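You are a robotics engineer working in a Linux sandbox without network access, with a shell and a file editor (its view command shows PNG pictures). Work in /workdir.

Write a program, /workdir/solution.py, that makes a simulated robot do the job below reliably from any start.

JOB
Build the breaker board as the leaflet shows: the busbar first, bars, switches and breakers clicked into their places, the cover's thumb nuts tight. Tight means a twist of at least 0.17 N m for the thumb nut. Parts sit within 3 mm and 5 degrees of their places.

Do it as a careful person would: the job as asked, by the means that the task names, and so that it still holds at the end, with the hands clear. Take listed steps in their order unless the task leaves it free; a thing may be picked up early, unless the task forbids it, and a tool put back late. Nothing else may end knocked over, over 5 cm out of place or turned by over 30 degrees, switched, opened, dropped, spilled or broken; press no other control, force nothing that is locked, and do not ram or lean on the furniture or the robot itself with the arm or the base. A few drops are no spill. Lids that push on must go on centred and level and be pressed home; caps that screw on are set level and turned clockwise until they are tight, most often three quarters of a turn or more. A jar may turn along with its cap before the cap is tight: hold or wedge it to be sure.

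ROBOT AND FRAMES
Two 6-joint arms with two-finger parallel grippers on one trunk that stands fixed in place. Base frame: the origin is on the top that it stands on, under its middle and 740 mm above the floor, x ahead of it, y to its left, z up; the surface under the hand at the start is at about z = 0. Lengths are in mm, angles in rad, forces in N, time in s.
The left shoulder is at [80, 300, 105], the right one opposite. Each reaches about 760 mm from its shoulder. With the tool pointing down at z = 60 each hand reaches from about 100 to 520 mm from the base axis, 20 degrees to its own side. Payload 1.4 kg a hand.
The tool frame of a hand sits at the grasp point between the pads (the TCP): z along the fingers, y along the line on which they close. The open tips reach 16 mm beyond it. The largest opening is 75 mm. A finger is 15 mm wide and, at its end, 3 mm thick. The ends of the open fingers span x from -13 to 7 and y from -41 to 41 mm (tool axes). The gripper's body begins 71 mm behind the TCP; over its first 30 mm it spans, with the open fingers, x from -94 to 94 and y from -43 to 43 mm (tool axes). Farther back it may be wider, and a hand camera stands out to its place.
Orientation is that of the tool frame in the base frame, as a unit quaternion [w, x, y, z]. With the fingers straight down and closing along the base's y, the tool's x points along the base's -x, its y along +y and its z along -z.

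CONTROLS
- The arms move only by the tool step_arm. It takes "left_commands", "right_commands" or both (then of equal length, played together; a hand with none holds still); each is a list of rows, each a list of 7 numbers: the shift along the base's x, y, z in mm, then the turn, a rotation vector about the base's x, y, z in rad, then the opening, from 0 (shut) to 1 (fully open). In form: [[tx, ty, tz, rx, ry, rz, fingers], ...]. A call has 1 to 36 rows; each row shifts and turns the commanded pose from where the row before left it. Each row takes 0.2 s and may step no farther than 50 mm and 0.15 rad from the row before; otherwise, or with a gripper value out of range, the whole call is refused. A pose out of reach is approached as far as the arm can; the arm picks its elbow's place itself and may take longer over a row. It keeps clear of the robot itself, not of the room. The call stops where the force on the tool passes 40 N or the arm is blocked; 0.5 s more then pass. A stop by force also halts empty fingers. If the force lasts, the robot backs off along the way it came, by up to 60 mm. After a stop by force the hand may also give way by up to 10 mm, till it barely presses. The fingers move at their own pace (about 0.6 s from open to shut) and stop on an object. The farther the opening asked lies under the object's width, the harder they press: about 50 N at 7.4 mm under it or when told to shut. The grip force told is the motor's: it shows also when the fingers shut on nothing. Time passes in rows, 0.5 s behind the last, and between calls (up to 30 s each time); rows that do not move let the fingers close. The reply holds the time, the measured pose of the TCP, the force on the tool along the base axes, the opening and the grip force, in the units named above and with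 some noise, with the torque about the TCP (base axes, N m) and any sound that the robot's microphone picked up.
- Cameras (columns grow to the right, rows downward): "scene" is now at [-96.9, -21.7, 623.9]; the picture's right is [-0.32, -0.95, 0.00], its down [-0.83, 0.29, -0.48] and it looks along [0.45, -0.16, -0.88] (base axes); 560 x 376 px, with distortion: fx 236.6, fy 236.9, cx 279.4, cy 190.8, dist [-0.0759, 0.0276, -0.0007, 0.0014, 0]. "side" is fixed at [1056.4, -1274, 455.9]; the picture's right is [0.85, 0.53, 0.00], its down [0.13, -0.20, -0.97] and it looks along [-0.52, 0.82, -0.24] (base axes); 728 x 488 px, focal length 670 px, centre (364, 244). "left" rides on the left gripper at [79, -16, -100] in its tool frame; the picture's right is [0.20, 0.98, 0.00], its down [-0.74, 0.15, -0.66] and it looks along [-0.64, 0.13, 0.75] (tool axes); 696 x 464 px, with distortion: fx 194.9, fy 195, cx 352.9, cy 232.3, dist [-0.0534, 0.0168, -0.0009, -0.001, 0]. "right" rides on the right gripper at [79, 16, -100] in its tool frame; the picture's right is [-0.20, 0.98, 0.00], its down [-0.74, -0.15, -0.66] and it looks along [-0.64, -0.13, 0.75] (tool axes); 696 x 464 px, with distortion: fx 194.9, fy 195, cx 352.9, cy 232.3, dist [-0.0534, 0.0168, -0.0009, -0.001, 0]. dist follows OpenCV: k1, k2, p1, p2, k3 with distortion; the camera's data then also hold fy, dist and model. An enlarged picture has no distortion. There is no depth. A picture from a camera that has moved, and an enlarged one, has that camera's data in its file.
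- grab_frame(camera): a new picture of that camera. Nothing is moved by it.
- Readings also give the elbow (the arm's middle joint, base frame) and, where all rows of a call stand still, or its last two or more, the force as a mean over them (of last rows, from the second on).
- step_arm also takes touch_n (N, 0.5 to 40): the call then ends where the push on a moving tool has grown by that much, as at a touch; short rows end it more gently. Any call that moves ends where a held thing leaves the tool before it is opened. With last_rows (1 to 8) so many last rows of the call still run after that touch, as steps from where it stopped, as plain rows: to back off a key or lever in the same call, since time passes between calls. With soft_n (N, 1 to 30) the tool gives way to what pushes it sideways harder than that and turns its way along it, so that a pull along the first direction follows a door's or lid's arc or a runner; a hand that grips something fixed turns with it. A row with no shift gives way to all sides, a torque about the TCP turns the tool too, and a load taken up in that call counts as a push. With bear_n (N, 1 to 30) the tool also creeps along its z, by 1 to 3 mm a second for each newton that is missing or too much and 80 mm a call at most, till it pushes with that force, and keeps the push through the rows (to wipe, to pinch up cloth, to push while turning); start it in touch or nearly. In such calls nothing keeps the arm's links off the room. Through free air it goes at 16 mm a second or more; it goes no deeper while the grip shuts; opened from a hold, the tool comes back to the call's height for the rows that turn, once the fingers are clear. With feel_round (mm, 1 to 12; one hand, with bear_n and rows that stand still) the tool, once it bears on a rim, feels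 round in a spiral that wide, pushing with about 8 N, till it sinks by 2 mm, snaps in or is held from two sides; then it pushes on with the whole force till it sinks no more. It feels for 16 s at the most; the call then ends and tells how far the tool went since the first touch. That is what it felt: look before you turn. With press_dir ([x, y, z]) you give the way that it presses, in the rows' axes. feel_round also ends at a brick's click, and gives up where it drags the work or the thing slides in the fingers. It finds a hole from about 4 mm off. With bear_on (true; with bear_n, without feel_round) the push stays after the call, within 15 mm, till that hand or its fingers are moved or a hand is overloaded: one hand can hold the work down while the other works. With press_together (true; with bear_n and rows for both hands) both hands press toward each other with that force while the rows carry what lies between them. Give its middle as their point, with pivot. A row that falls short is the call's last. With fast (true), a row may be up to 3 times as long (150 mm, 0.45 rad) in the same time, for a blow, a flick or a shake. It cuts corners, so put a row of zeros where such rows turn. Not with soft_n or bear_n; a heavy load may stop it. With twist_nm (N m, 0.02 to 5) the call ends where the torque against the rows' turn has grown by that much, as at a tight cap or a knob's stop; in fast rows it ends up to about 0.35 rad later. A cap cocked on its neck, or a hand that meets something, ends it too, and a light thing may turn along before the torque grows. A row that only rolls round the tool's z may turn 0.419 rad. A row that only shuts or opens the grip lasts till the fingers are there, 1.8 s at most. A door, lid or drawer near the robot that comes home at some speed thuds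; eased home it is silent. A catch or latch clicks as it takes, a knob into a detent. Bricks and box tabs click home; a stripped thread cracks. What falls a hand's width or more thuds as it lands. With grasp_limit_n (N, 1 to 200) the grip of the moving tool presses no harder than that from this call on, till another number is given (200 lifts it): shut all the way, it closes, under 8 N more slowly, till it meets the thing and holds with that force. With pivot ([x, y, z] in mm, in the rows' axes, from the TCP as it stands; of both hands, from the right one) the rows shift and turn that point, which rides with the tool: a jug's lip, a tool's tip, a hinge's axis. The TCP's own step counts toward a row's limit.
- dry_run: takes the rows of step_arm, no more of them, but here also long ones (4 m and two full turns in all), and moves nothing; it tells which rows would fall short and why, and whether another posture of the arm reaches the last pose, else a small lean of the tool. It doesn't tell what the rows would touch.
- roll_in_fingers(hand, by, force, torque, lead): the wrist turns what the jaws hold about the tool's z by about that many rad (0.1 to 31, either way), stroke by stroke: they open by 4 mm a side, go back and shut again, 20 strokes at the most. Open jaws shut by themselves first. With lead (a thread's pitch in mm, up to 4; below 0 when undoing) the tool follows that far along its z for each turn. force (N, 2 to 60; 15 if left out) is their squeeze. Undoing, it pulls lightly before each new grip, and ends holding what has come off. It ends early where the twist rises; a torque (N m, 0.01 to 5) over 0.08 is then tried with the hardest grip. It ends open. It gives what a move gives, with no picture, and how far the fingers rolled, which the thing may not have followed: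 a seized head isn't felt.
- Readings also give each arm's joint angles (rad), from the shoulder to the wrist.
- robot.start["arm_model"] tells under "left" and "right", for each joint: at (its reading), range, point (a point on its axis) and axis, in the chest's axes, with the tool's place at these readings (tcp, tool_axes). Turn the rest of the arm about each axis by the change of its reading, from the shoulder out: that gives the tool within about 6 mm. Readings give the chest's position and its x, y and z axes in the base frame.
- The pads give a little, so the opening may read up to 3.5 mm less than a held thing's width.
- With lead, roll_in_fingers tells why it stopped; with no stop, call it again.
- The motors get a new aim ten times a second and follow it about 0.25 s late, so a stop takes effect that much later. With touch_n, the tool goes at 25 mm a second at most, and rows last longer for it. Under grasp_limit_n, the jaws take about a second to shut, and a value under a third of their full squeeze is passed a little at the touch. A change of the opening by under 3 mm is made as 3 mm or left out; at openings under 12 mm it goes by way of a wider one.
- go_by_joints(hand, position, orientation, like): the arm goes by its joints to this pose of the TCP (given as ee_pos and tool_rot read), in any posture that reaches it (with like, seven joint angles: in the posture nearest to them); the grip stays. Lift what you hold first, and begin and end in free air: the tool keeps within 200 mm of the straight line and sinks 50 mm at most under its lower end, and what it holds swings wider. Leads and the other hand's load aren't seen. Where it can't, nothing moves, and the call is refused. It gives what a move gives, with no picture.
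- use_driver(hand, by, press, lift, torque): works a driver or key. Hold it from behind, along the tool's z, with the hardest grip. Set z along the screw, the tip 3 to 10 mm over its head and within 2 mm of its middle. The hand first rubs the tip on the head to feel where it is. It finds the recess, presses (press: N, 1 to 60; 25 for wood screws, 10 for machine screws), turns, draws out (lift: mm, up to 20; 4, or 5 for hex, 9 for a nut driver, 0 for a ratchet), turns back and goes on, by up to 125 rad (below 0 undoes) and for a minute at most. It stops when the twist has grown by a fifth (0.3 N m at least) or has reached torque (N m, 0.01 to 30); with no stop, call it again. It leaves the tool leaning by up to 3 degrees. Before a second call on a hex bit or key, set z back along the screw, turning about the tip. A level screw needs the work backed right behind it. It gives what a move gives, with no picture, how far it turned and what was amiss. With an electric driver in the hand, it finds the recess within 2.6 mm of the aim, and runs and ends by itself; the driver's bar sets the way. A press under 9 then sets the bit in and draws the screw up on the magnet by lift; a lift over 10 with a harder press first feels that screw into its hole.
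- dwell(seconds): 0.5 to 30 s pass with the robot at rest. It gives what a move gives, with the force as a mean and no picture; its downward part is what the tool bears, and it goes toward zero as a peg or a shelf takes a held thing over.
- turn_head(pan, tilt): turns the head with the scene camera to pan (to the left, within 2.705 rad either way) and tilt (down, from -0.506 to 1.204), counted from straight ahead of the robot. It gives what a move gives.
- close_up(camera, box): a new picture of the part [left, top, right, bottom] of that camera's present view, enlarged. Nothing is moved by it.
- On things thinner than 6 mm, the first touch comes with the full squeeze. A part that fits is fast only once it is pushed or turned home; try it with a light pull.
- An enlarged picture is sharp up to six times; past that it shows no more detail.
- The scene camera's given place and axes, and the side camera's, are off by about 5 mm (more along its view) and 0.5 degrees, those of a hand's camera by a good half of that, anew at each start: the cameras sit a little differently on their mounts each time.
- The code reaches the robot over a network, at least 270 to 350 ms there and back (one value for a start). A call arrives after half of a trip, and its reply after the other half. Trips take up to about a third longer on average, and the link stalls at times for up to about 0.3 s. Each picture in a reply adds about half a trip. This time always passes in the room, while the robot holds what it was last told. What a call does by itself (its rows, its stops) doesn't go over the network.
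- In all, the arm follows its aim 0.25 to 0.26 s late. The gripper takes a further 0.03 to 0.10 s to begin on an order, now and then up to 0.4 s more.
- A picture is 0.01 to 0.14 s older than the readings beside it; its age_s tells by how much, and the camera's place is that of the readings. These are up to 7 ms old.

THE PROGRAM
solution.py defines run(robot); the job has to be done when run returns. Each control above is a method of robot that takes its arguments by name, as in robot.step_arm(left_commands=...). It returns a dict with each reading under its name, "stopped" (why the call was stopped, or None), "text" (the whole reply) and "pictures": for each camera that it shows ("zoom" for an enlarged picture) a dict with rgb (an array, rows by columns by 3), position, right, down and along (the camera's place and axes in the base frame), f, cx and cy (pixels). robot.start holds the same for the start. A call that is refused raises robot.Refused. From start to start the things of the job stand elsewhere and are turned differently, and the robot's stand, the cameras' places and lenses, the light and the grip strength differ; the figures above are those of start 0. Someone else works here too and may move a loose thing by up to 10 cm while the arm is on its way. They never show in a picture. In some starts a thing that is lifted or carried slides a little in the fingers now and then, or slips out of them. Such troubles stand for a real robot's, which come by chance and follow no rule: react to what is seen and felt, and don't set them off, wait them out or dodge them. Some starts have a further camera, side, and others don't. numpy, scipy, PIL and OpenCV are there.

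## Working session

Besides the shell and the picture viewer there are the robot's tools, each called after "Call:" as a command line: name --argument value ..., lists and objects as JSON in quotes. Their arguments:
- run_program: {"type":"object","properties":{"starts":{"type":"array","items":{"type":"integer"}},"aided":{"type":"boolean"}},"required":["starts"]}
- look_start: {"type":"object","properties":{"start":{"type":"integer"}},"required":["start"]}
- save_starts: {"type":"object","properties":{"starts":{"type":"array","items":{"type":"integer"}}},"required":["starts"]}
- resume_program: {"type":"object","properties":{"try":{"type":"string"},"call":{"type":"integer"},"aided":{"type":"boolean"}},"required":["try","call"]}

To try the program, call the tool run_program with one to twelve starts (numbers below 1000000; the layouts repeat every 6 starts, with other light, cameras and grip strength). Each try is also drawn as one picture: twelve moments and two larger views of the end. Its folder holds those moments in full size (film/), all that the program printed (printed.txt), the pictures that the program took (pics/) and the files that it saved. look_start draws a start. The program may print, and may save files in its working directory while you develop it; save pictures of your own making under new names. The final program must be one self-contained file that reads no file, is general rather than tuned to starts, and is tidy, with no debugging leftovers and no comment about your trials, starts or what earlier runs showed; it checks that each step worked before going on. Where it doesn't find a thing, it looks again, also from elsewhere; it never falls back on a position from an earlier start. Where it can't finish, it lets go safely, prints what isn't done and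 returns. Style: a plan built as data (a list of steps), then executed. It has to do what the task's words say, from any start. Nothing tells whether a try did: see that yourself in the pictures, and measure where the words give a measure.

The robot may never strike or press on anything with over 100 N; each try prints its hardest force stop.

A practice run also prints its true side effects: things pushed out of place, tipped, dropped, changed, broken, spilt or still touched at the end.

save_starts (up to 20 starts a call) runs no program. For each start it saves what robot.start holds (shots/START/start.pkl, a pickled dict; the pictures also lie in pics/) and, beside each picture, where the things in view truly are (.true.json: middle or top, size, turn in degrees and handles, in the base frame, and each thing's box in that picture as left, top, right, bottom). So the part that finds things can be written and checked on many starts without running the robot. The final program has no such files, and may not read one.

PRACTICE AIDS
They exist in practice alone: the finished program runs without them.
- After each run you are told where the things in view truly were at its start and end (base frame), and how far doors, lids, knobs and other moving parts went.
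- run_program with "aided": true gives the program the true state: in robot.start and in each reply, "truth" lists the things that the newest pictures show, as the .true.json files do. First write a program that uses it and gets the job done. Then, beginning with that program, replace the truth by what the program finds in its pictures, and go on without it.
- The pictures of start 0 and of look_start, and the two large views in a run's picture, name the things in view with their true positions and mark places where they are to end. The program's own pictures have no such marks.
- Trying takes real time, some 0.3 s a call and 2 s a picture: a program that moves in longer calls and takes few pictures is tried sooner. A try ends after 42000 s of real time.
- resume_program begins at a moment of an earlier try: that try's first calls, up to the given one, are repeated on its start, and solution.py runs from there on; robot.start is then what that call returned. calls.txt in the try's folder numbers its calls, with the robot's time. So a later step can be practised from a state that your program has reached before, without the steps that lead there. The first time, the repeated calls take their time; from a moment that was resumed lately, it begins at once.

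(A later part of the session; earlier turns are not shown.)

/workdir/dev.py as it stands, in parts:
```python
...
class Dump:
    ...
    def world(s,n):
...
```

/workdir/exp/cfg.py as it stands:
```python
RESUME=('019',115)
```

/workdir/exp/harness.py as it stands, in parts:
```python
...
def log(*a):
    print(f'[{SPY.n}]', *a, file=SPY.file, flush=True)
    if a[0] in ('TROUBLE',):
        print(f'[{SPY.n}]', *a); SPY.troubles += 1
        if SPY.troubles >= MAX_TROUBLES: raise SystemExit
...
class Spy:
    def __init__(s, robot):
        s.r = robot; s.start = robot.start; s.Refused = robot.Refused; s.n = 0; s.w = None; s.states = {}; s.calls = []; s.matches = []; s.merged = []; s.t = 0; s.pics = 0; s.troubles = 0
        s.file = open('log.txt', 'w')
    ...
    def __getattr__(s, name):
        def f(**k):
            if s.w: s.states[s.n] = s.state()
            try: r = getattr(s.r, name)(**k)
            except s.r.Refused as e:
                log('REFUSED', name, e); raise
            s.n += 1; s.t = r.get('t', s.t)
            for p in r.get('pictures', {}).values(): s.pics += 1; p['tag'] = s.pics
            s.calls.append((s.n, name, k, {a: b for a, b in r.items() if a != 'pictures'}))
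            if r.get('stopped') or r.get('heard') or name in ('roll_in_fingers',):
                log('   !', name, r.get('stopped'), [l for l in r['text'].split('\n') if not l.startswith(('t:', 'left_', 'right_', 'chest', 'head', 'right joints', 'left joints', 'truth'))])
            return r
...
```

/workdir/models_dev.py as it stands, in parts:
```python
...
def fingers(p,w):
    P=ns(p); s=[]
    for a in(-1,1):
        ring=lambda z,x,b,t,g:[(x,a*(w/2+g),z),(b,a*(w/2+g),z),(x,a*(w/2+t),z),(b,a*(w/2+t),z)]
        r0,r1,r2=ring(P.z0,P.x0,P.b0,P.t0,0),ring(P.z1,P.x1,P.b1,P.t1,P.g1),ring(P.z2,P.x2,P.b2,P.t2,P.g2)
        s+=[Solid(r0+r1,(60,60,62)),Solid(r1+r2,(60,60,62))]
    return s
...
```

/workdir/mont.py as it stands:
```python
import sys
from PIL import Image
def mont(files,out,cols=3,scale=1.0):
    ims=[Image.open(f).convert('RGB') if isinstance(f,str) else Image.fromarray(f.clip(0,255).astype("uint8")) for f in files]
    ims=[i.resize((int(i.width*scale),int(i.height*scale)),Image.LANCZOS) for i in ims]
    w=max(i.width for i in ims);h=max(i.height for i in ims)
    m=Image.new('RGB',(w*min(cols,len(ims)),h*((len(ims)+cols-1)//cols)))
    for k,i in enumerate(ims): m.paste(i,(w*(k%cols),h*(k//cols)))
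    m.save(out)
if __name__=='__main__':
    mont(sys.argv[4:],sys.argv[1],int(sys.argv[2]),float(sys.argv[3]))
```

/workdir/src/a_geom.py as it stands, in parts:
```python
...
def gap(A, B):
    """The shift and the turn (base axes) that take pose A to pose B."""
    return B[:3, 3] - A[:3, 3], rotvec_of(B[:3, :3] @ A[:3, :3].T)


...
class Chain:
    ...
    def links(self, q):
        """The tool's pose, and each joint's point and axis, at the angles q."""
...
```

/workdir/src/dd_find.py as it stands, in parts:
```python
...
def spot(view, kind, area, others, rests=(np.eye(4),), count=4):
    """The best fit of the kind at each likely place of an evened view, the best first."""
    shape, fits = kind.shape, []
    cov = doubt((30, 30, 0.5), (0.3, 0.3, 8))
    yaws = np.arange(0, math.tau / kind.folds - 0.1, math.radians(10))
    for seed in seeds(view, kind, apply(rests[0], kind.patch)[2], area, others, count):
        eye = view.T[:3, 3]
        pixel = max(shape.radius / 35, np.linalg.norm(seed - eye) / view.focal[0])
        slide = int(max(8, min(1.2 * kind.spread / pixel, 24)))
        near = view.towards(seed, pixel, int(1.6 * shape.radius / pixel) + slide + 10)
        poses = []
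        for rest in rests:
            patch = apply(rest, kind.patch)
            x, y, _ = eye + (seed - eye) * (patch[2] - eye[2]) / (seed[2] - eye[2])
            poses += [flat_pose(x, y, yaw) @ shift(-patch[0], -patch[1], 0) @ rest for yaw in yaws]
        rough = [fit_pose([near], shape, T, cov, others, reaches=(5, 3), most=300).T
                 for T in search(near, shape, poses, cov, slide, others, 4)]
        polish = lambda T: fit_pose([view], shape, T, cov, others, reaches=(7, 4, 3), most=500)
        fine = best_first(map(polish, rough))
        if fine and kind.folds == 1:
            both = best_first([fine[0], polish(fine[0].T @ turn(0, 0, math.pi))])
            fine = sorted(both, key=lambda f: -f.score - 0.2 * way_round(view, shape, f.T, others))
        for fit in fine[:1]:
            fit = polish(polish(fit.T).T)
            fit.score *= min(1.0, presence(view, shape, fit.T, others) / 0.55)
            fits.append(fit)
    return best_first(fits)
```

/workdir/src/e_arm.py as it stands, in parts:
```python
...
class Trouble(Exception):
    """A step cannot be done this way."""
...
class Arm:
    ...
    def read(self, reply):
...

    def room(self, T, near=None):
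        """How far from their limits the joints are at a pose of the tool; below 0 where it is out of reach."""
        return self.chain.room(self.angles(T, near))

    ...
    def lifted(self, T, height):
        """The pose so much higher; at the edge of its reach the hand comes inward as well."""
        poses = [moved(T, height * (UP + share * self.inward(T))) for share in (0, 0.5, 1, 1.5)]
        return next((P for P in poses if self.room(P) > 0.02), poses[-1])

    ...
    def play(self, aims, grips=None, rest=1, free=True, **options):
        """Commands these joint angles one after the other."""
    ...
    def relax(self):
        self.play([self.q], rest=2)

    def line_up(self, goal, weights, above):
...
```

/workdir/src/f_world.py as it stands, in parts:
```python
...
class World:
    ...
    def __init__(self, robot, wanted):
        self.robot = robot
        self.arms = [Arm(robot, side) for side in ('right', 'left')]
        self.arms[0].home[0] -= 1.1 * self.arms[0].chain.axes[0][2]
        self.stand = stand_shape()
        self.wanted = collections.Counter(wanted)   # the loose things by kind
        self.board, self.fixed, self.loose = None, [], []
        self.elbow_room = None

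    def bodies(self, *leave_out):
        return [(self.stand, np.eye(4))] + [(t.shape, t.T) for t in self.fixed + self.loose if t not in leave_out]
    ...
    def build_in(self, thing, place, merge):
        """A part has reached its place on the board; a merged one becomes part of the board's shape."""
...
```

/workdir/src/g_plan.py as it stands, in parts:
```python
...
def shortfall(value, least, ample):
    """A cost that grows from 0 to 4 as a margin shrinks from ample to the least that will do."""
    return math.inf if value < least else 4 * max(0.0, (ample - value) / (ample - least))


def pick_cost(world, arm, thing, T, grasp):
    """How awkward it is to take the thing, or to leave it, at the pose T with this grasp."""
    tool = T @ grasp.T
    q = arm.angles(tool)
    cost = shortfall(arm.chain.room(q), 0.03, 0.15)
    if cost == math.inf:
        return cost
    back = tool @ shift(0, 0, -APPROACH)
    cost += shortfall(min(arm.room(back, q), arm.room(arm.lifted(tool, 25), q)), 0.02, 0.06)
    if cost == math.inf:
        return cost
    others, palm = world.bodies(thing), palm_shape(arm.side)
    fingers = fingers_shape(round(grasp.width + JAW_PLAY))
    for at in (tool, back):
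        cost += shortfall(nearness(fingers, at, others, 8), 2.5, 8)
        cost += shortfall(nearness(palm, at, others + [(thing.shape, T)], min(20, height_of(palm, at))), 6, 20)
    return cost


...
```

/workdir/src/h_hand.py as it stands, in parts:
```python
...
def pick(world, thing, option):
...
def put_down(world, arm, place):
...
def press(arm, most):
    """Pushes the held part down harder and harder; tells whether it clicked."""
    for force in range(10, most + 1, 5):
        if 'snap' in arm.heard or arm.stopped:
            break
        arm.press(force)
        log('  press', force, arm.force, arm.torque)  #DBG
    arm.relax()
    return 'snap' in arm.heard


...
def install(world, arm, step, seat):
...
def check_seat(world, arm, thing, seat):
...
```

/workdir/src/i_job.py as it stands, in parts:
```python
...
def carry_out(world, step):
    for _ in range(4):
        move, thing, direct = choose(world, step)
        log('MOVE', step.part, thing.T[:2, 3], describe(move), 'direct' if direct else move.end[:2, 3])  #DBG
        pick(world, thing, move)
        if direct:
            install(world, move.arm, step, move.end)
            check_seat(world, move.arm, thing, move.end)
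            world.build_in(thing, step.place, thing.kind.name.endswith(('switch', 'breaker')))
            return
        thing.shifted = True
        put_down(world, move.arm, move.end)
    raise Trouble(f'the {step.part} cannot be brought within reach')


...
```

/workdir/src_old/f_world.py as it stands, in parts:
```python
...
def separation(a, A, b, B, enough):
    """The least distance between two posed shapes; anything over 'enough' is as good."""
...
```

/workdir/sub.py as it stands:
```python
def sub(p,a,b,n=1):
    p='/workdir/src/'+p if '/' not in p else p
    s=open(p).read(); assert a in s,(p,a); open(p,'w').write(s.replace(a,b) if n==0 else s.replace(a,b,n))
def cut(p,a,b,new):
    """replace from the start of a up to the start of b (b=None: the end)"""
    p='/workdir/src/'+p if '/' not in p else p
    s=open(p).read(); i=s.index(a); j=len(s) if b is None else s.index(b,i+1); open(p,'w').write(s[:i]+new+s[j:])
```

```bash
cd /workdir && grep -v "find \|match\|press 1\|press 20" runs/020*/log.txt | cut -c1-190 | tail -n 105
```

```text
[214]    travel left [399. 290. 112.] height 230 spare 1.0 margins [15. 22.]
[215]    travel right [ 214. -240.  111.] height 0 spare 0.0 margins [22. 20.]
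[229]   at grasp [0.  0.1 1.  0.7 0.2 0. ] [-0.6  1.3  0.1]
[233]   in hand [ 0.4  0.3  0.4  0.2 -0.2  0.3] 44.6
[233]    travel right [ 395. -144.  123.] height 170 spare 1 margins [22. 13.]
[242]   lined True [ 0.7  1.1  9.4  0.8  0.1 -0. ]
[246]   lined True [ 1.   0.8  9.2  0.6  0.2 -0.1]
[252]   dipped [-0.1  0.1  1.3 -0.7  0.8 -0.2] [-2.3 -1.3  4.5]
[256]    ! step_arm None ['heard: snap']
[256]   press 25 [ 0.   1.2 22.1] [-0.2 -0.2 -0.1]
[261]   seated orange safety switch [ 0.3 -0.3 -0.4 -0.1 -0.  -0.3]
[261] STEP 5 red breaker t=408
[261] MOVE red breaker [223.4 -61.5] right cost 0.0 tip [-2.  0. 50.] tilt 6 lean 0 w 45 direct
[261]    travel right [219. -55. 111.] height 145 spare 1.0 margins [10. 21.]
[269]   at grasp [ 0.2 -0.   1.   0.2 -0.1  0. ] [-0.4 -1.1  0.3]
[273]   in hand [ 0.1  0.2  1.5  0.1 -0.  -0. ] 44.6
[273]    travel right [ 414. -163.  122.] height 200 spare 1.0 margins [22. 13.]
[282]   lined True [ 0.8  0.7  8.5  0.5 -0.  -0.1]
[284]   lined True [ 0.4  0.7  8.4  0.4 -0.1 -0.1]
[290]   dipped [ 0.3 -0.1  1.  -0.6  0.4 -0.2] [-1.6 -0.4  3. ]
[293]    ! step_arm None ['heard: snap']
[298]   seated red breaker [ 0.6 -0.2 -0.1 -0.1 -1.1 -0.1]
[298] STEP 6 yellow breaker t=460
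[298] MOVE yellow breaker [126.4  38. ] left cost 2.0 tip [-2.  0. 50.] tilt 6 lean 0 w 45 [130.  40.]
[298]    travel right [ 219. -611.  121.] height 145 spare 1.0 margins [ 7. 22.]
[299]    travel left [124.  45. 111.] height 170 spare 1 margins [22. 21.]
[309]   at grasp [-0.1 -0.   0.8  0.4  0.2 -0.1] [-0.1  0.8 -0.6]
[313]   in hand [ 1.3  0.   1.   0.1 -0.4  0.1] 44.6
[313]    travel left [126.  39.  87.] height 0 spare 0.0 margins [22. 22.]
[318]   put down [ 2.1  1.   0.9  0.9 -0.5  0.4] [-0.9  2.8  6.4]
[323] MOVE yellow breaker [131.7  41.5] right cost 0.0 tip [-2.  0. 50.] tilt 6 lean 0 w 45 direct
[323]    travel left [399. 291. 113.] height 170 spare 1.0 margins [12. 22.]
[324]    travel right [124.  39. 111.] height 145 spare 1 margins [22. 21.]
[335]   at grasp [ 0.4  0.5  1.  -0.   0.   0. ] [-0.3  1.7 -0.6]
[339]   in hand [-1.1  0.2  1.8  0.1 -0.1  0.1] 44.3
[339]    travel right [ 427. -177.  122.] height 200 spare 1.0 margins [22. 13.]
[356]   lined False [ 1.   0.2  8.3  0.5 -0.3  0.1]
[361]   lined True [0.7 0.4 8.4 0.6 0.  0. ]
[367]   dipped [ 0.6 -0.2  1.1 -0.4  0.4  0.1] [-2.4 -0.9  4.1]
[370]    ! step_arm None ['heard: snap']
[375]   seated yellow breaker [ 0.1 -0.1 -0.  -0.1 -0.1  0.1]
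[375] STEP 7 yellow breaker t=592
[375] MOVE yellow breaker [365.2  -5.6] left cost 2.2 tip [-2.  0. 50.] tilt 6 lean 0 w 45 [250. -20.]
[375]    travel right [ 219. -611.  122.] height 145 spare 1.0 margins [ 6. 22.]
[376]    travel left [361.   1. 111.] height 230 spare 1 margins [22. 21.]
[383]   at grasp [-1.1 -0.1 -0.2 -0.1 -0.1  0. ] [ 2.5 -2.   0.5]
[387]   in hand [ 0.5 -0.   0.1  0.1 -0.2 -0.1] 44.6
[387]    travel left [247. -20.  88.] height 170 spare 1.0 margins [21. 22.]
[392]   put down [ 0.7  1.2 -0.1  0.7 -0.5 -0. ] [0.3 1.2 3. ]
[397] MOVE yellow breaker [251.2 -18.8] right cost 0.3 tip [-2.  0. 50.] tilt 6 lean 0 w 45 direct
[397]    travel left [399. 290. 113.] height 200 spare 1.0 margins [10. 22.]
[398]    travel right [243. -19. 111.] height 145 spare 1 margins [22. 21.]
[408]   at grasp [-0.2 -0.1  0.5 -0.1  0.2  0.2] [ 0.1  1.5 -0.5]
[412]   in hand [-0.3  0.2  0.7  0.1 -0.2  0.2] 44.6
[412]    travel right [ 439. -189.  123.] height 200 spare 1 margins [22. 13.]
[428]   lined True [ 0.9  0.9  9.2  0.8 -0.3  0.2]
[434]   lined True [ 0.9  0.6  9.2  0.7 -0.3  0. ]
[440]   dipped [ 0.6  0.3  1.2 -0.2  0.4 -0.1] [-2.1 -0.8  3. ]
[444]   press 25 [ 1.1  0.5 22.3] [-0.1 -0.  -0. ]
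[445]    ! step_arm None ['heard: snap']
[445]   press 30 [ 0.9  0.9 25.6] [-0.4  0.1 -0.1]
[450]   seated yellow breaker [ 0.2 -0.1 -0.2 -0.1 -0.2 -0.1]
[450] STEP 8 blue breaker t=721
[450] MOVE blue breaker [ 128.3 -115.2] left cost 2.0 tip [-2.  0. 50.] tilt 6 lean 0 w 45 [ 130. -110.]
[450]    travel right [ 218. -611.  121.] height 145 spare 1.0 margins [ 7. 22.]
[451]    travel left [ 126. -108.  111.] height 200 spare 1 margins [22. 21.]
[459]   at grasp [-0.6 -0.8 -0.1  0.3 -0.3 -0.2] [ 0.2 -1.2  1. ]
[463]   in hand [-0.3  0.1 -0.4  0.2  0.1 -0. ] 44.6
[463]    travel left [ 127. -110.   88.] height 0 spare 0.0 margins [22 22]
[471]   put down [ 0.8  0.8  0.3  0.5 -0.7  0.1] [-0.6  3.   3.1]
[476] MOVE blue breaker [ 130.1 -109.8] right cost 1.6 tip [-2.  0. 50.] tilt 6 lean 0 w 45 direct
[476]    travel left [399. 291. 112.] height 200 spare 1.0 margins [11. 22.]
[478]    travel right [ 122. -112.  111.] height 0 spare 0.0 margins [22. 21.]
[494]   at grasp [ 0.1  0.2 -0.9 -1.  -0.6  0.2] [1.8 0.8 0.7]
[498]   in hand [-0.6 -0.6 -0.5 -0.7  0.8  0.2] 44.6
[498]    travel right [ 451. -201.  124.] height 200 spare 1 margins [22. 13.]
[515]   lined False [ 1.2  0.2  8.6  0.8 -0.1 -0.1]
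[523]   lined True [ 0.4  0.6  8.1  0.8 -0.4  0.1]
[529]   dipped [ 0.4  0.1  1.1 -0.1  0.3 -0.1] [-2.9 -1.   2.2]
[533]   press 25 [ 0.5  0.3 22.3] [-0.1 -0.  -0. ]
[534]    ! step_arm None ['heard: snap']
[534]   press 30 [ 1.   1.7 26.8] [-0.4  0.2 -0.1]
[539]   seated blue breaker [ 0.3 -0.2 -0.1 -0.2 -0.4 -0.1]
[539] STEP 9 blue breaker t=870
[539] MOVE blue breaker [224.2 188.7] left cost 2.0 tip [-2.  0. 50.] tilt 6 lean 0 w 45 [190. 160.]
[539]    travel right [ 218. -611.  122.] height 145 spare 1.0 margins [ 7. 22.]
[540]    travel left [218. 194. 111.] height 0 spare 0.0 margins [22. 21.]
[548]   at grasp [ 0.4  0.6 -0.1 -0.3  0.3  0. ] [ 0.3  0.3 -0.3]
[552]   in hand [ 0.8 -0.5  0.2 -0.3 -0.3  0. ] 44.6
[552]    travel left [187. 157.  88.] height 0 spare 0.0 margins [22. 22.]
[557]   put down [-1.8  1.1  0.2  1.8  0.5  0.5] [-2.   2.2  9.9]
[562] MOVE blue breaker [187.7 158.8] right cost 1.8 tip [-2.  0. 50.] tilt 13 lean 0 w 45 direct
[562]    travel left [400. 291. 113.] height 0 spare -0.3 margins [11. 22.]
[563]    travel right [177. 148. 109.] height 145 spare 1 margins [22. 21.]
[565] TROUBLE the arm was stopped on its way
[567]    travel right [ 218. -610.  121.] height 0 spare 1 margins [22 22]
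[580] STEP 9 blue breaker t=944
[580] MOVE blue breaker [190.2 156.3] right cost 1.8 tip [-2.  0. 50.] tilt 13 lean 0 w 45 direct
[580]    travel right [180. 145. 109.] height 145 spare 1 margins [22. 21.]
[582] TROUBLE the arm was stopped on its way
[584]    travel right [ 218. -610.  121.] height 0 spare 1 margins [22 22]
[597] STEP 9 blue breaker t=983
[597] MOVE blue breaker [190.2 156.3] right cost 1.8 tip [-2.  0. 50.] tilt 13 lean 0 w 45 direct
[597]    travel right [180. 145. 109.] height 145 spare 1 margins [22. 21.]
[599] TROUBLE the arm was stopped on its way
```

View /workdir/runs/020_start18/film.png

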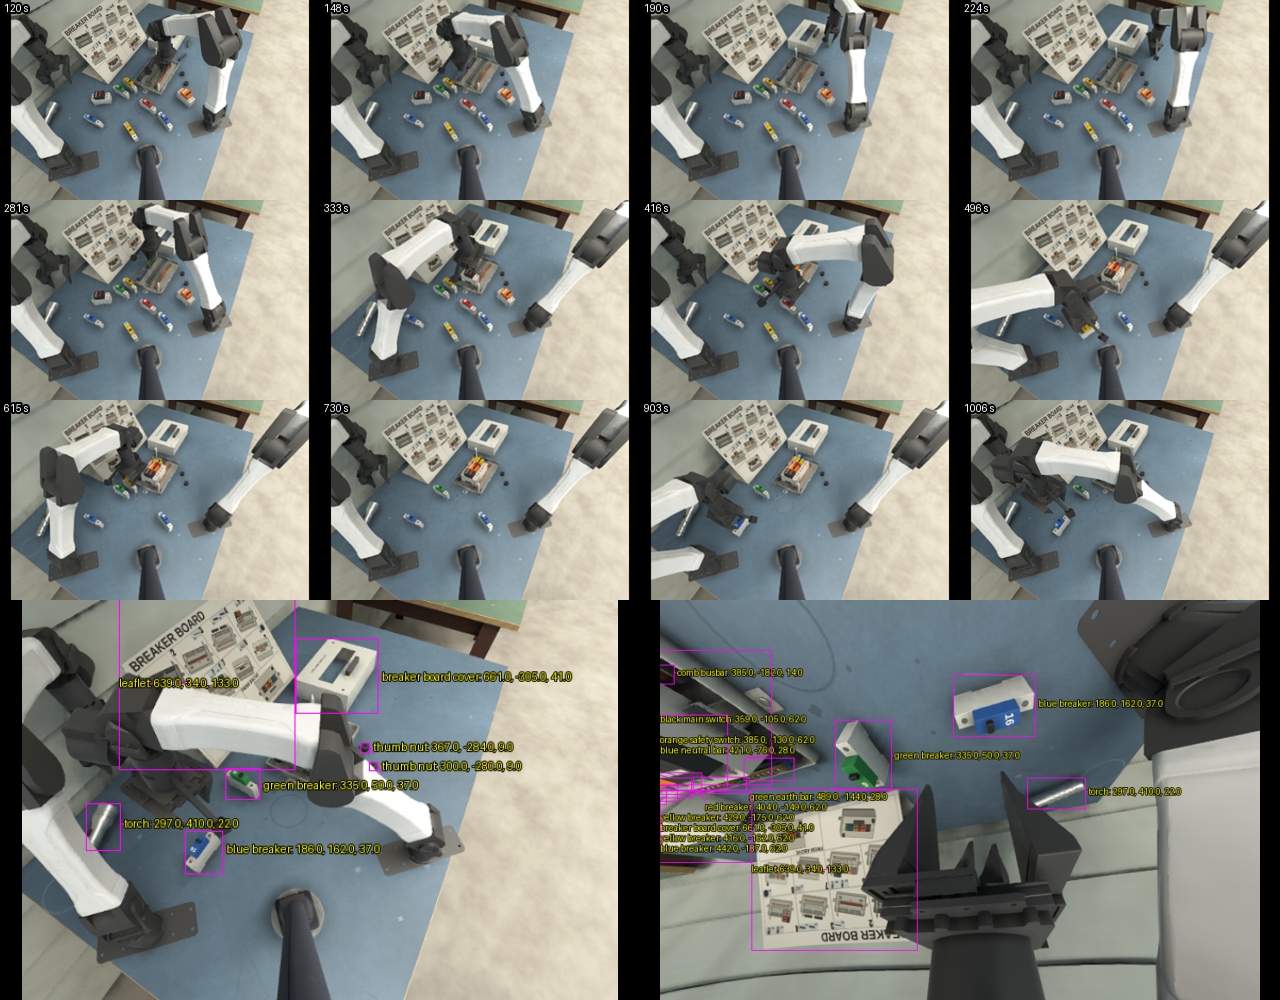

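```bash
cd /workdir && cat > t.py <<'E'
exec(open('dev.py').read())
D=Dump('020')
for n,name,k,r in D.calls:
    if n in (564,565): print(n,name,len(k.get('right_commands',[])),r['text'][:900]); 
print(D.start['arm_model']['left']['range'])
w=D.world(563); a=w.arms[1]; print(a.chain.links(a.q)[1], a.chain.links(a.q)[2], a.chain.limits)
E
python3 t.py; grep -v "find \|match\|press 1\|press 20" runs/020*/log.txt | cut -c1-150 | head -40 | tail -22
```

```text
564 step_arm 36 t: 923.7
left_ee_pos: [397.9, 293.3, 115.5]
left_tool_rot: [-0.01, 0.001, 1.0, -0.009]
left_wrist_force: [-2.2, 0.3, -0.7]
left_torque: [0.02, -0.03, 0.05]
left_width: 60.5
left_finger_force: 0.0
left_joint angles: [0.009, 0.449, 0.0, 1.314, 1.398, 1.552, 0.007]
left_elbow: [193.9, 299.1, 343.2]
right_ee_pos: [408.6, -42.1, 151.6]
right_tool_rot: [0.094, -0.117, 0.988, 0.02]
right_wrist_force: [-3.3, -2.4, -1.5]
right_torque: [0.02, 0.05, 0.03]
right_width: 60.5
right_finger_force: 0.1
right_joint angles: [0.62, 0.724, 0.0, 0.707, 1.525, 1.627, 0.38]
right_elbow: [218.9, -187.0, 303.0]
right joints allow a turn about the tool's z of: [1.571, -2.443]
chest position: [-0.0, -0.2, 105.0]
chest axes: [[1.0, 0.0, 0.0], [0.0, 1.0, 0.0], [0.0, 0.0, 1.0]]
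head pan, tilt: [-0.3, 1.051]
565 step_arm 17 t: 927.2
left_ee_pos: [398.1, 293.4, 115.6]
left_tool_rot: [-0.009, 0.001, 1.0, -0.01]
left_wrist_force: [-2.0, 0.5, -0.1]
left_torque: [-0.02, -0.05, 0.05]
left_width: 60.5
left_finger_force: 0.0
left_joint angles: [0.009, 0.449, 0.0, 1.312, 1.398, 1.552, 0.007]
left_elbow: [194.9, 299.0, 342.9]
right_ee_pos: [219.0, 130.7, 150.9]
right_tool_rot: [0.116, -0.334, 0.933, 0.061]
right_wrist_force: [-1.4, -2.7, -0.6]
right_torque: [-0.02, 0.0, 0.01]
right_width: 60.5
right_finger_force: 0.0
right_joint angles: [1.206, 0.794, 0.0, 0.588, 1.513, 1.667, 0.506]
right_elbow: [134.0, -105.1, 289.7]
right hand out of reach, approached as far as the arm can: row 13 (row 13: the arm would meet the other arm; short by 22.0 mm and 0.035 rad)
right joints allow a turn about the tool's z of: [1.571, 0.0]
chest position: [-0.0, -0.2, 105.0]
chest axes: [[1.0, 0.0, 0.0], [0.0, 1.0, 0.0], [0.0, 0.0, 1.0]]

[[-2.58309, 3.01942], [-1.53589, 2.05949], [0.0, 0.0], [0.03491, 3.05433], [-1.53589, 1.53589], [0.03491, 3.10669], [-2.05949, 2.05949]]
[[ 60.   299.8   64.1 ]
 [ 80.   299.62 105.  ]
 [194.16 298.52 343.06]
 [446.11 296.07 354.59]
 [484.22 295.72 279.89]
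 [444.15 295.48 245.31]] [[ 0.    0.   -1.  ]
 [ 0.01  1.    0.  ]
 [ 0.01  1.    0.  ]
 [ 0.01  1.    0.  ]
 [ 1.   -0.01 -0.02]
 [ 0.02  0.02  1.  ]] [[-2.58  3.02]
 [-1.54  2.06]
 [ 0.03  3.05]
 [-1.54  1.54]
 [ 0.03  3.11]
 [-2.06  2.06]]
[183] MOVE black main switch [330.8 141. ] left cost 3.5 tip [-2.  0. 50.] tilt 20 lean 0 w 45 direct
[183]    travel right [ 219. -612.  121.] height 95 spare 1.0 margins [ 4. 22.]
[184]    travel left [309. 145. 107.] height 120 spare 1 margins [22. 19.]
[194]   at grasp [ 0.8  0.  -0.3 -0.1  0.5  0.3] [ 1.2 -0.9  0.2]
[198]   in hand [ 2.7 -0.5  0.2 -0.5 -0.7  0.5] 44.6
[198]    travel left [ 364. -113.  122.] height 145 spare 1.0 margins [20. 19.]
[208]   press 25 [ 0.9 -1.5 20.9] [-0.1 -0.1 -0. ]
[209]    ! step_arm None ['heard: snap']
[209]   press 30 [ 0.7 -3.8 25.1] [ 0.4 -0.2  0.1]
[214]   seated black main switch [ 0.7  0.2 -0.4  0.1 -0.2 -0.2]
[214] STEP 4 orange safety switch t=333
[214] MOVE orange safety switch [ 217.1 -246.8] right cost 0.0 tip [-2.  0. 50.] tilt 6 lean 0 w 45 direct
[214]    travel left [399. 290. 112.] height 230 spare 1.0 margins [15. 22.]
[215]    travel right [ 214. -240.  111.] height 0 spare 0.0 margins [22. 20.]
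[229]   at grasp [0.  0.1 1.  0.7 0.2 0. ] [-0.6  1.3  0.1]
[233]   in hand [ 0.4  0.3  0.4  0.2 -0.2  0.3] 44.6
[233]    travel right [ 395. -144.  123.] height 170 spare 1 margins [22. 13.]
[242]   lined True [ 0.7  1.1  9.4  0.8  0.1 -0. ]
[246]   lined True [ 1.   0.8  9.2  0.6  0.2 -0.1]
[252]   dipped [-0.1  0.1  1.3 -0.7  0.8 -0.2] [-2.3 -1.3  4.5]
[256]    ! step_arm None ['heard: snap']
[256]   press 25 [ 0.   1.2 22.1] [-0.2 -0.2 -0.1]
```

```bash
cd /workdir && python3 mont.py pics/t.png 3 1.0 shots/{0,1,2,3,4,5}/pics/000_scene.png 2>&1 || ls shots/0/pics
```

```text
(no output)
```

View /workdir/pics/t.png

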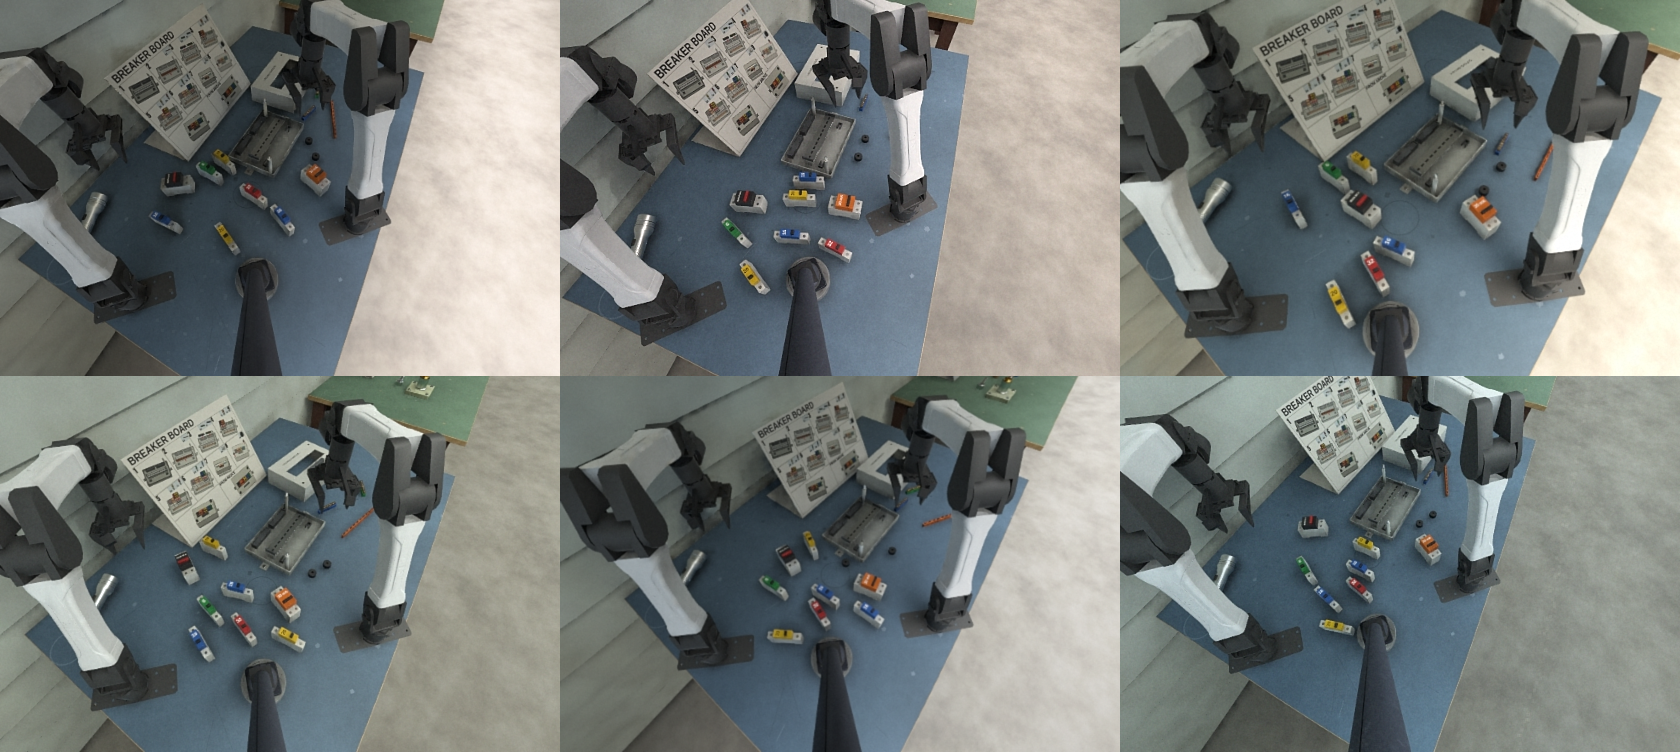

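```bash
cd /workdir && python3 - <<'E'
from sub import *
sub('e_arm.py','''    def room(self, T, near=None):''','''    def skeleton(self, q):
        """Points along the links, from the shoulder to the fingers."""
        T, points, _ = self.chain.links(q)
        joints = np.vstack([points[1:5], T[:3, 3]])
        return np.linspace(joints[:-1], joints[1:], 7).reshape(-1, 3)

    def room(self, T, near=None):''')
E
cat > t.py <<'E'
exec(open('dev.py').read())
D=Dump('020'); w=D.world(565); r,l=w.arms
print(np.linalg.norm(r.skeleton(r.q)[:,None]-l.skeleton(l.q),axis=2).min(), r.chain.links(r.q)[1])
pole=np.linspace((0,0,60),(-135,0,500),20)
best={}
for n,st in D.states.items():
    for a,d in zip(w.arms,st['arms']):
        k=np.linalg.norm(a.skeleton(d['q'])[:,None]-pole,axis=2).min(); best[a.side]=min(best.get(a.side,999),k)
print(best)
E
python3 t.py
```

```text
137.29057043032495 [[  60.   -300.2    64.1 ]
 [  67.11 -281.51  105.  ]
 [ 134.31 -105.54  289.99]
 [ 216.27  108.88  394.67]
 [ 236.35  161.39  332.51]
 [ 228.89  132.43  288.88]]
{'right': np.float64(135.89562557879364), 'left': np.float64(117.72062760070493)}
```

```bash
cd /workdir && python3 - <<'E'
from sub import *
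sub('g_plan.py','''def pick_cost(world, arm, thing, T, grasp):''','''def posture_cost(world, arm, q, tool):
    """How near a posture comes to the other arm at rest, and to poses at which something has gone wrong."""
    other = next(a for a in world.arms if a is not arm)
    apart = np.linalg.norm(arm.skeleton(q)[:, None] - other.skeleton(other.home), axis=2).min()
    misses = [gap(tool, T) for side, T in world.mishaps if side == arm.side]
    return shortfall(apart, 165, 200) + sum(3 for d, w in misses if np.linalg.norm(d) < 30 and np.linalg.norm(w) < 0.3)


def pick_cost(world, arm, thing, T, grasp):''')
sub('g_plan.py','''arm.room(arm.lifted(tool, 25), q)), 0.02, 0.06)
''','''arm.room(arm.lifted(tool, 25), q)), 0.02, 0.06)
    cost += posture_cost(world, arm, q, tool)
''')
sub('f_world.py','''        self.elbow_room = None
''','''        self.elbow_room = None
        self.mishaps = []                           # the sides and tool poses of moves that went wrong
''')
sub('dd_find.py','''            fits.append(fit)
''','''            if all(separation(shape, fit.T, *other, 0) > -6 for other in others):
                fits.append(fit)
''')
cut('i_job.py','        pick(world, thing, move)','    raise Trouble(f\'the {step.part} cannot be brought','''        world.mishaps.append((move.arm.side, move.start @ move.grasp.T))
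        pick(world, thing, move)
        world.mishaps[-1] = (move.arm.side, move.end @ move.grasp.T)
        if direct:
            install(world, move.arm, step, move.end)
            check_seat(world, move.arm, thing, move.end)
            world.build_in(thing, step.place, thing.kind.name.endswith(('switch', 'breaker')))
        else:
            thing.shifted = True
            put_down(world, move.arm, move.end)
        world.mishaps.pop()
        if direct:
            return
''')
E
echo "RESUME=('020',539); MAX_TROUBLES=1" > exp/cfg.py; ./mk exp/cfg.py
```

```text
(no output)
```

Call:
resume_program --try "020_start18" --call 539

```text
start 18: the program ran to its end; ended at 1146 s after 168 calls; force stops 0; side effects: none; picture: runs/021_start18/film.png
truly, at the start (base frame, mm): comb busbar middle [437.0, -408.0, 10.0], turned -21.0 degrees; breaker board cover middle [661.0, -305.0, 41.0], turned -43.0 degrees; blue neutral bar middle [491.0, -336.0, 10.0], turned -57.0 degrees; green earth bar middle [594.0, -419.0, 10.0], turned -34.0 degrees; black main switch middle [326.0, 147.0, 37.0], turned -11.0 degrees; orange safety switch middle [213.0, -238.0, 37.0], turned -66.0 degrees; red breaker middle [219.0, -54.0, 37.0], turned -54.0 degrees; yellow breaker middle [360.0, 1.0, 37.0], turned -58.0 degrees; yellow breaker middle [123.0, 44.0, 37.0], turned -71.0 degrees; blue breaker middle [126.0, -107.0, 37.0], turned -72.0 degrees; blue breaker middle [220.0, 194.0, 37.0], turned -43.0 degrees; green breaker middle [335.0, 50.0, 37.0], turned -49.0 degrees; thumb nut middle [300.0, -280.0, 9.0], turned -62.0 degrees; thumb nut middle [367.0, -284.0, 9.0], turned -48.0 degrees; torch middle [297.0, 410.0, 22.0], turned -25.0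 degrees; leaflet middle [639.0, 34.0, 133.0], turned -44.0 degrees
truly, at the end (base frame, mm): comb busbar middle [385.0, -182.0, 14.0], turned -45.0 degrees; breaker board cover middle [618.0, -336.0, 41.0], turned -32.0 degrees; blue neutral bar middle [421.0, -76.0, 28.0], turned -45.0 degrees; green earth bar middle [489.0, -144.0, 28.0], turned -45.0 degrees; black main switch middle [359.0, -105.0, 62.0], turned -45.0 degrees; orange safety switch middle [385.0, -130.0, 62.0], turned -45.0 degrees; red breaker middle [403.0, -149.0, 64.0], turned -45.0 degrees; yellow breaker middle [429.0, -174.0, 64.0], turned -45.0 degrees; yellow breaker middle [416.0, -162.0, 62.0], turned -45.0 degrees; blue breaker middle [442.0, -187.0, 62.0], turned -45.0 degrees; blue breaker middle [455.0, -200.0, 62.0], turned -45.0 degrees; green breaker middle [467.0, -213.0, 62.0], turned -45.0 degrees; thumb nut middle [300.0, -280.0, 9.0], turned -62.0 degrees; thumb nut middle [367.0, -284.0, 9.0], turned -48.0 degrees; torch middle [297.0, 410.0, 22.0], turned -25.0 degrees; leaflet middle [639.0, 34.0, 133.0], turned -44.0 degrees
[707] TROUBLE a part has slipped out of the fingers
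calls 707 pics 65 sim 1146s real 235s cpu 15s built 11
```

```bash
cd /workdir && grep -v "find \|press 1\|press 20\|match .*\(breaker\|board\)" runs/021*/log.txt | cut -c1-260 | tail -n 50; head -3 runs/021*/calls.txt; tail -3 runs/021*/calls.txt; grep -n "^539 \|^293 \|^370 " runs/02[01]*/calls.txt
```

```text
[556]   put down [-2.1  0.7 -0.9  0.8  0.1  0. ] [-0.7  1.4  3.1]
[561] MOVE blue breaker [218.   68.8] right cost 1.8 tip [-2.  0. 50.] tilt 13 lean 0 w 45 direct
[561]    travel left [399. 291. 113.] height 170 spare 1.0 margins [11. 22.]
[562]    travel right [206.  59. 109.] height 145 spare 1 margins [22. 21.]
[572]   at grasp [ 0.5 -0.4  0.1 -0.3 -0.3  0. ] [ 0.4 -0.9  1.5]
[576]   in hand [-0.4 -0.1  1.4 -0.2  0.2 -0.2] 44.3
[576]    travel right [ 463. -213.  122.] height 200 spare 1 margins [22. 13.]
[585]   lined True [0.6 0.4 8.4 0.4 0.  0.2]
[593]   lined True [ 0.7  0.7  8.8  0.5 -0.2 -0.1]
[599]   dipped [ 1.4 -0.1  1.  -0.5  0.1 -0.3] [-3.  -1.1  3.7]
[603]    ! step_arm None ['heard: snap']
[603]   press 25 [ 1.9  1.5 22.6] [-0.3  0.2 -0.1]
[608]   seated blue breaker [ 0.3 -0.1 -0.3 -0.1 -0.3 -0.2]
[608] STEP 10 green breaker t=986
[608] MOVE green breaker [338.4  42.4] left cost 2.0 tip [-2.  0. 50.] tilt 6 lean 0 w 45 [340.  40.]
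[608]    travel right [ 218. -610.  121.] height 145 spare 1.0 margins [ 6. 22.]
[609]    travel left [333.  48. 111.] height 200 spare 1 margins [22. 21.]
[619]   at grasp [-0.2 -0.1  0.7 -0.4 -0.2  0.1] [ 1.  -0.8  1.4]
[623]   in hand [ 0.2 -0.2  0.1 -0.2  0.1 -0.1] 44.6
[623]    travel left [337.  40.  88.] height 0 spare -1.0 margins [21. 22.]
[631]   put down [-3.5 -1.2 -2.3  0.2  0.9 -0.1] [-1.9  1.2  2.8]
[636] MOVE green breaker [335.5  38.3] right cost 1.8 tip [-2.  0. 50.] tilt 13 lean 0 w 45 direct
[636]    travel left [400. 291. 113.] height 200 spare 1.0 margins [ 7. 22.]
[637]    travel right [320.  40. 109.] height 145 spare 1 margins [22. 21.]
[646]   at grasp [ 0.5 -0.6  0.5 -0.7  0.2  0.2] [1.  1.2 1.8]
[650]   in hand [-0.3 -0.2  1.2 -0.3 -0.2 -0.2] 44.3
[650]    travel right [ 473. -223.  122.] height 200 spare 1.0 margins [20.  9.]
[657]   lined True [ 0.6  0.2 18.8  0.2 -0.2  0.1]
[659]   lined True [ 0.5  0.3 18.5  0.1 -0.2  0.1]
[663]   dipped [ 0.7 -0.7  6.6 -1.1  0.4  0.1] [-0.5 -0.8 -0.1]
[666]   lined True [ 0.5  0.8  8.   0.4 -0.3  0.1]
[668]   lined True [ 0.7  0.5  7.8  0.4 -0.4  0.2]
[674]   dipped [ 1.1  0.3  1.  -0.4  0.1  0. ] [-2.7 -0.8  3.3]
[678]   press 25 [ 1.1 -0.3 22. ] [-0.  0.  0.]
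[679]    ! step_arm None ['heard: snap']
[679]   press 30 [ 1.3  0.2 26.8] [-0.2  0.2 -0.1]
[680]    ! step_arm None ['heard: pop']
[681]    ! step_arm None ['heard: snap']
[684]   seated green breaker [ 0.4 -0.1 -0.1 -0.1 -0.7  0.1]
[684] STEP 11 cover t=1112
[684] MOVE cover [ 664.9 -312.8] right cost 7.5 tip [ -3. -48.  68.] tilt 36 lean 0 w 14 [ 520. -410.]
[684]    travel right [ 604. -322.  117.] height 0 spare -0.7 margins [ 3. 17.]
[688]    match cover [(0.74, 1669)] [ 4.1 -2.4 -1.1 -0.1 -0.5 -0.6]
[692]    match cover [(0.62, 1537)] [ 0.4 -0.4 -0.9 -0.2 -0.1 -0.1]
[701]   at grasp [-1.   1.8 -0.6  0.1 -1.2 -0. ] [3.2 0.  2.7]
[706]    match cover [(0.58, 1567)] [-0.5  1.7  0.8  0.2 -0.1 -0.1]
[706]   in hand [-2.5  0.8 -0.2  0.4  1.  -0.1] 13.6
[706]    travel right [ 522. -459.  103.] height 120 spare 0.8 margins [11. 22.]
[707]    ! step_arm stopped in row 9 (right hand): the held thing left the tool; the commanded pose is now the measured one ['stopped in row 9 (right hand): the held thing left the tool; the commanded pose is now the measured one']
[707] TROUBLE a part has slipped out of the fingers
1 0.3 s grab_frame
2 0.8 s close_up
3 1.6 s grab_frame
705 1140.8 s close_up
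706 1141.3 s close_up
707 1145.5 s step_arm
runs/020_start18/calls.txt:293:293 454.9 s step_arm
runs/020_start18/calls.txt:370:370 587.4 s step_arm
runs/020_start18/calls.txt:539:539 870.8 s close_up
runs/021_start18/calls.txt:293:293 455.0 s step_arm
runs/021_start18/calls.txt:370:370 587.6 s step_arm
runs/021_start18/calls.txt:539:539 870.1 s close_up
```

View /workdir/runs/021_start18/film.png

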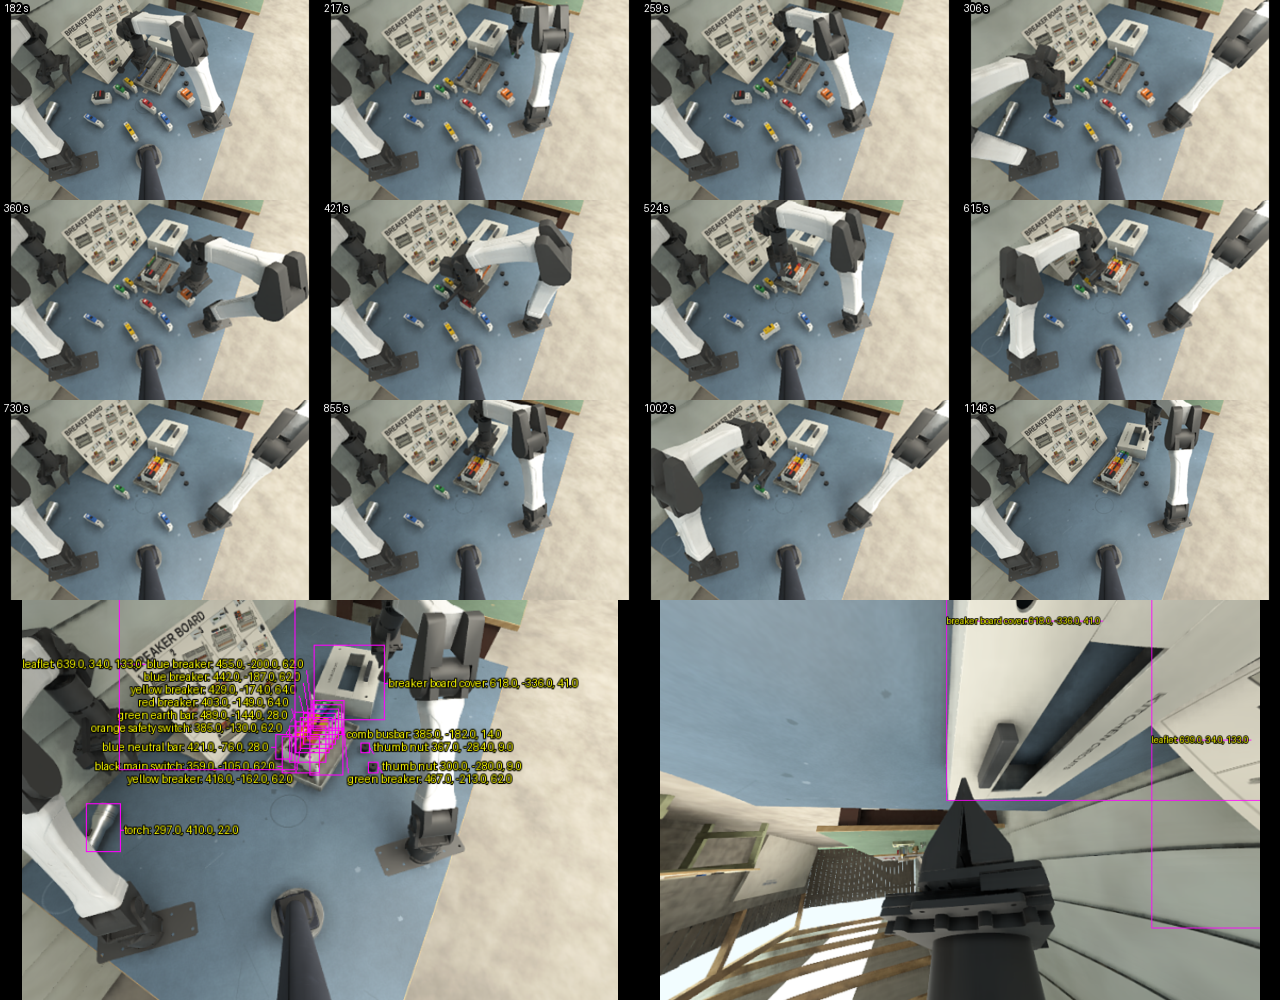

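```bash
cd /workdir && python3 - <<'E'
from sub import *
sub('e_arm.py','''        self.play([self.q], rest=2)
''','''        self.play(np.linspace(self.q + self.lag, self.q, 7)[1:], rest=2)

    def latched(self):
        """Whether a click has been heard, and no sound of a catch letting go since."""
        return self.heard.rfind('snap') > self.heard.rfind('pop')
''')
sub('h_hand.py',"if 'snap' in arm.heard or arm.stopped:","if arm.latched() or arm.stopped:")
sub('h_hand.py',"return 'snap' in arm.heard","return arm.latched()")
sub('/workdir/exp/harness.py',"""            if r.get('stopped') or""","""            for u in r.get('truth') or []:
                key = (u['name'], tuple(np.round(u['centre'])), round(u['yaw']))
                if key not in s.seen: s.seen.add(key); log('      truth', u['name'], u['centre'], u['yaw'], {k: v for k, v in u.items() if k not in ('name', 'centre', 'yaw', 'box', 'size', 'handles')} or '')
            if r.get('stopped') or""")
sub('/workdir/exp/harness.py',"s.troubles = 0","s.troubles = 0; s.seen = set()")
E
cat > t.py <<'E'
exec(open('dev.py').read())
D=Dump('021')
for n,name,k,r in D.calls:
    if name=='step_arm' and (674<n<683 or n>699): print(n,len(k.get('right_commands',[])),r['right_ee_pos'],r.get('right_mean force'),r['right_wrist_force'],r['right_torque'],r['right_width'],r['right_finger_force'],np.round(k['right_commands'][0],2))
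E
python3 t.py; echo "RESUME=('021',636); MAX_TROUBLES=3" > exp/cfg.py; ./mk exp/cfg.py
```

```text
675 3 [467.5, -211.0, 88.7] [1.92, -0.35, 8.51] [2.6, 0.4, 9.3] [-0.02, 0.01, 0.03] 44.3 49.9 [-8.17 -2.43 -4.28 -0.01  0.02 -0.    0.  ]
676 3 [467.4, -211.3, 88.1] [2.1, 0.22, 13.89] [1.8, -0.6, 15.2] [-0.03, 0.01, 0.01] 44.3 50.0 [ -5.73  -1.69 -13.15  -0.01   0.04  -0.     0.  ]
677 3 [467.2, -211.4, 87.3] [1.61, -0.18, 18.04] [2.3, -1.3, 18.8] [-0.04, 0.0, 0.03] 44.3 50.3 [ -6.05  -1.89 -13.19  -0.01   0.04  -0.     0.  ]
678 3 [465.7, -211.5, 85.5] [1.07, -0.32, 22.04] [1.1, -1.0, 22.0] [-0.01, 0.03, 0.02] 44.3 50.0 [ -6.56  -1.81 -12.83  -0.01   0.04  -0.     0.  ]
679 3 [464.6, -211.7, 83.8] [1.27, 0.18, 26.78] [2.2, 0.7, 26.3] [-0.18, 0.19, -0.08] 44.6 50.0 [ -7.87  -1.92 -13.39  -0.01   0.04  -0.     0.  ]
680 4 [466.7, -211.0, 88.5] [2.24, 0.99, 2.55] [2.6, 1.0, 1.3] [-0.23, 0.04, -0.18] 44.6 49.9 [16.27  4.73 37.24  0.03 -0.12  0.    0.  ]
681 3 [466.4, -210.9, 88.4] [3.08, 0.67, 1.56] [3.3, 0.6, 1.6] [0.02, 0.04, 0.02] 51.5 0.1 [0.   0.   0.   0.   0.   0.   0.69]
682 5 [462.6, -205.1, 115.1] None [0.8, -0.2, -1.5] [0.0, -0.04, 0.07] 51.5 0.1 [ 1.67  5.03 23.38  0.01 -0.04 -0.01  0.69]
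700 2 [624.0, -334.7, 78.8] None [3.1, 0.1, 3.2] [0.04, -0.01, 0.0] 30.4 0.1 [-2.19  1.06 -2.92 -0.01  0.01 -0.    0.4 ]
701 2 [624.3, -334.0, 78.5] None [3.2, 0.0, 2.7] [0.0, -0.05, 0.01] 30.4 0.1 [-1.76  0.24 -0.41 -0.    0.01  0.    0.4 ]
702 3 [624.0, -334.3, 78.4] [0.71, 0.3, 1.75] [-1.1, -0.3, 1.2] [0.03, -0.12, 0.05] 13.6 50.1 [0. 0. 0. 0. 0. 0. 0.]
703 5 [618.5, -335.1, 95.0] None [-0.8, -0.4, -1.2] [-0.07, 0.09, -0.03] 13.6 49.2 [ 6.47  0.15  6.98  0.   -0.02  0.    0.  ]
707 17 [571.0, -398.2, 105.4] None [0.1, 0.7, 0.2] [-0.02, 0.01, -0.01] 0.0 38.6 [-3.89 -3.41 21.04 -0.02 -0.04 -0.01  0.  ]
```

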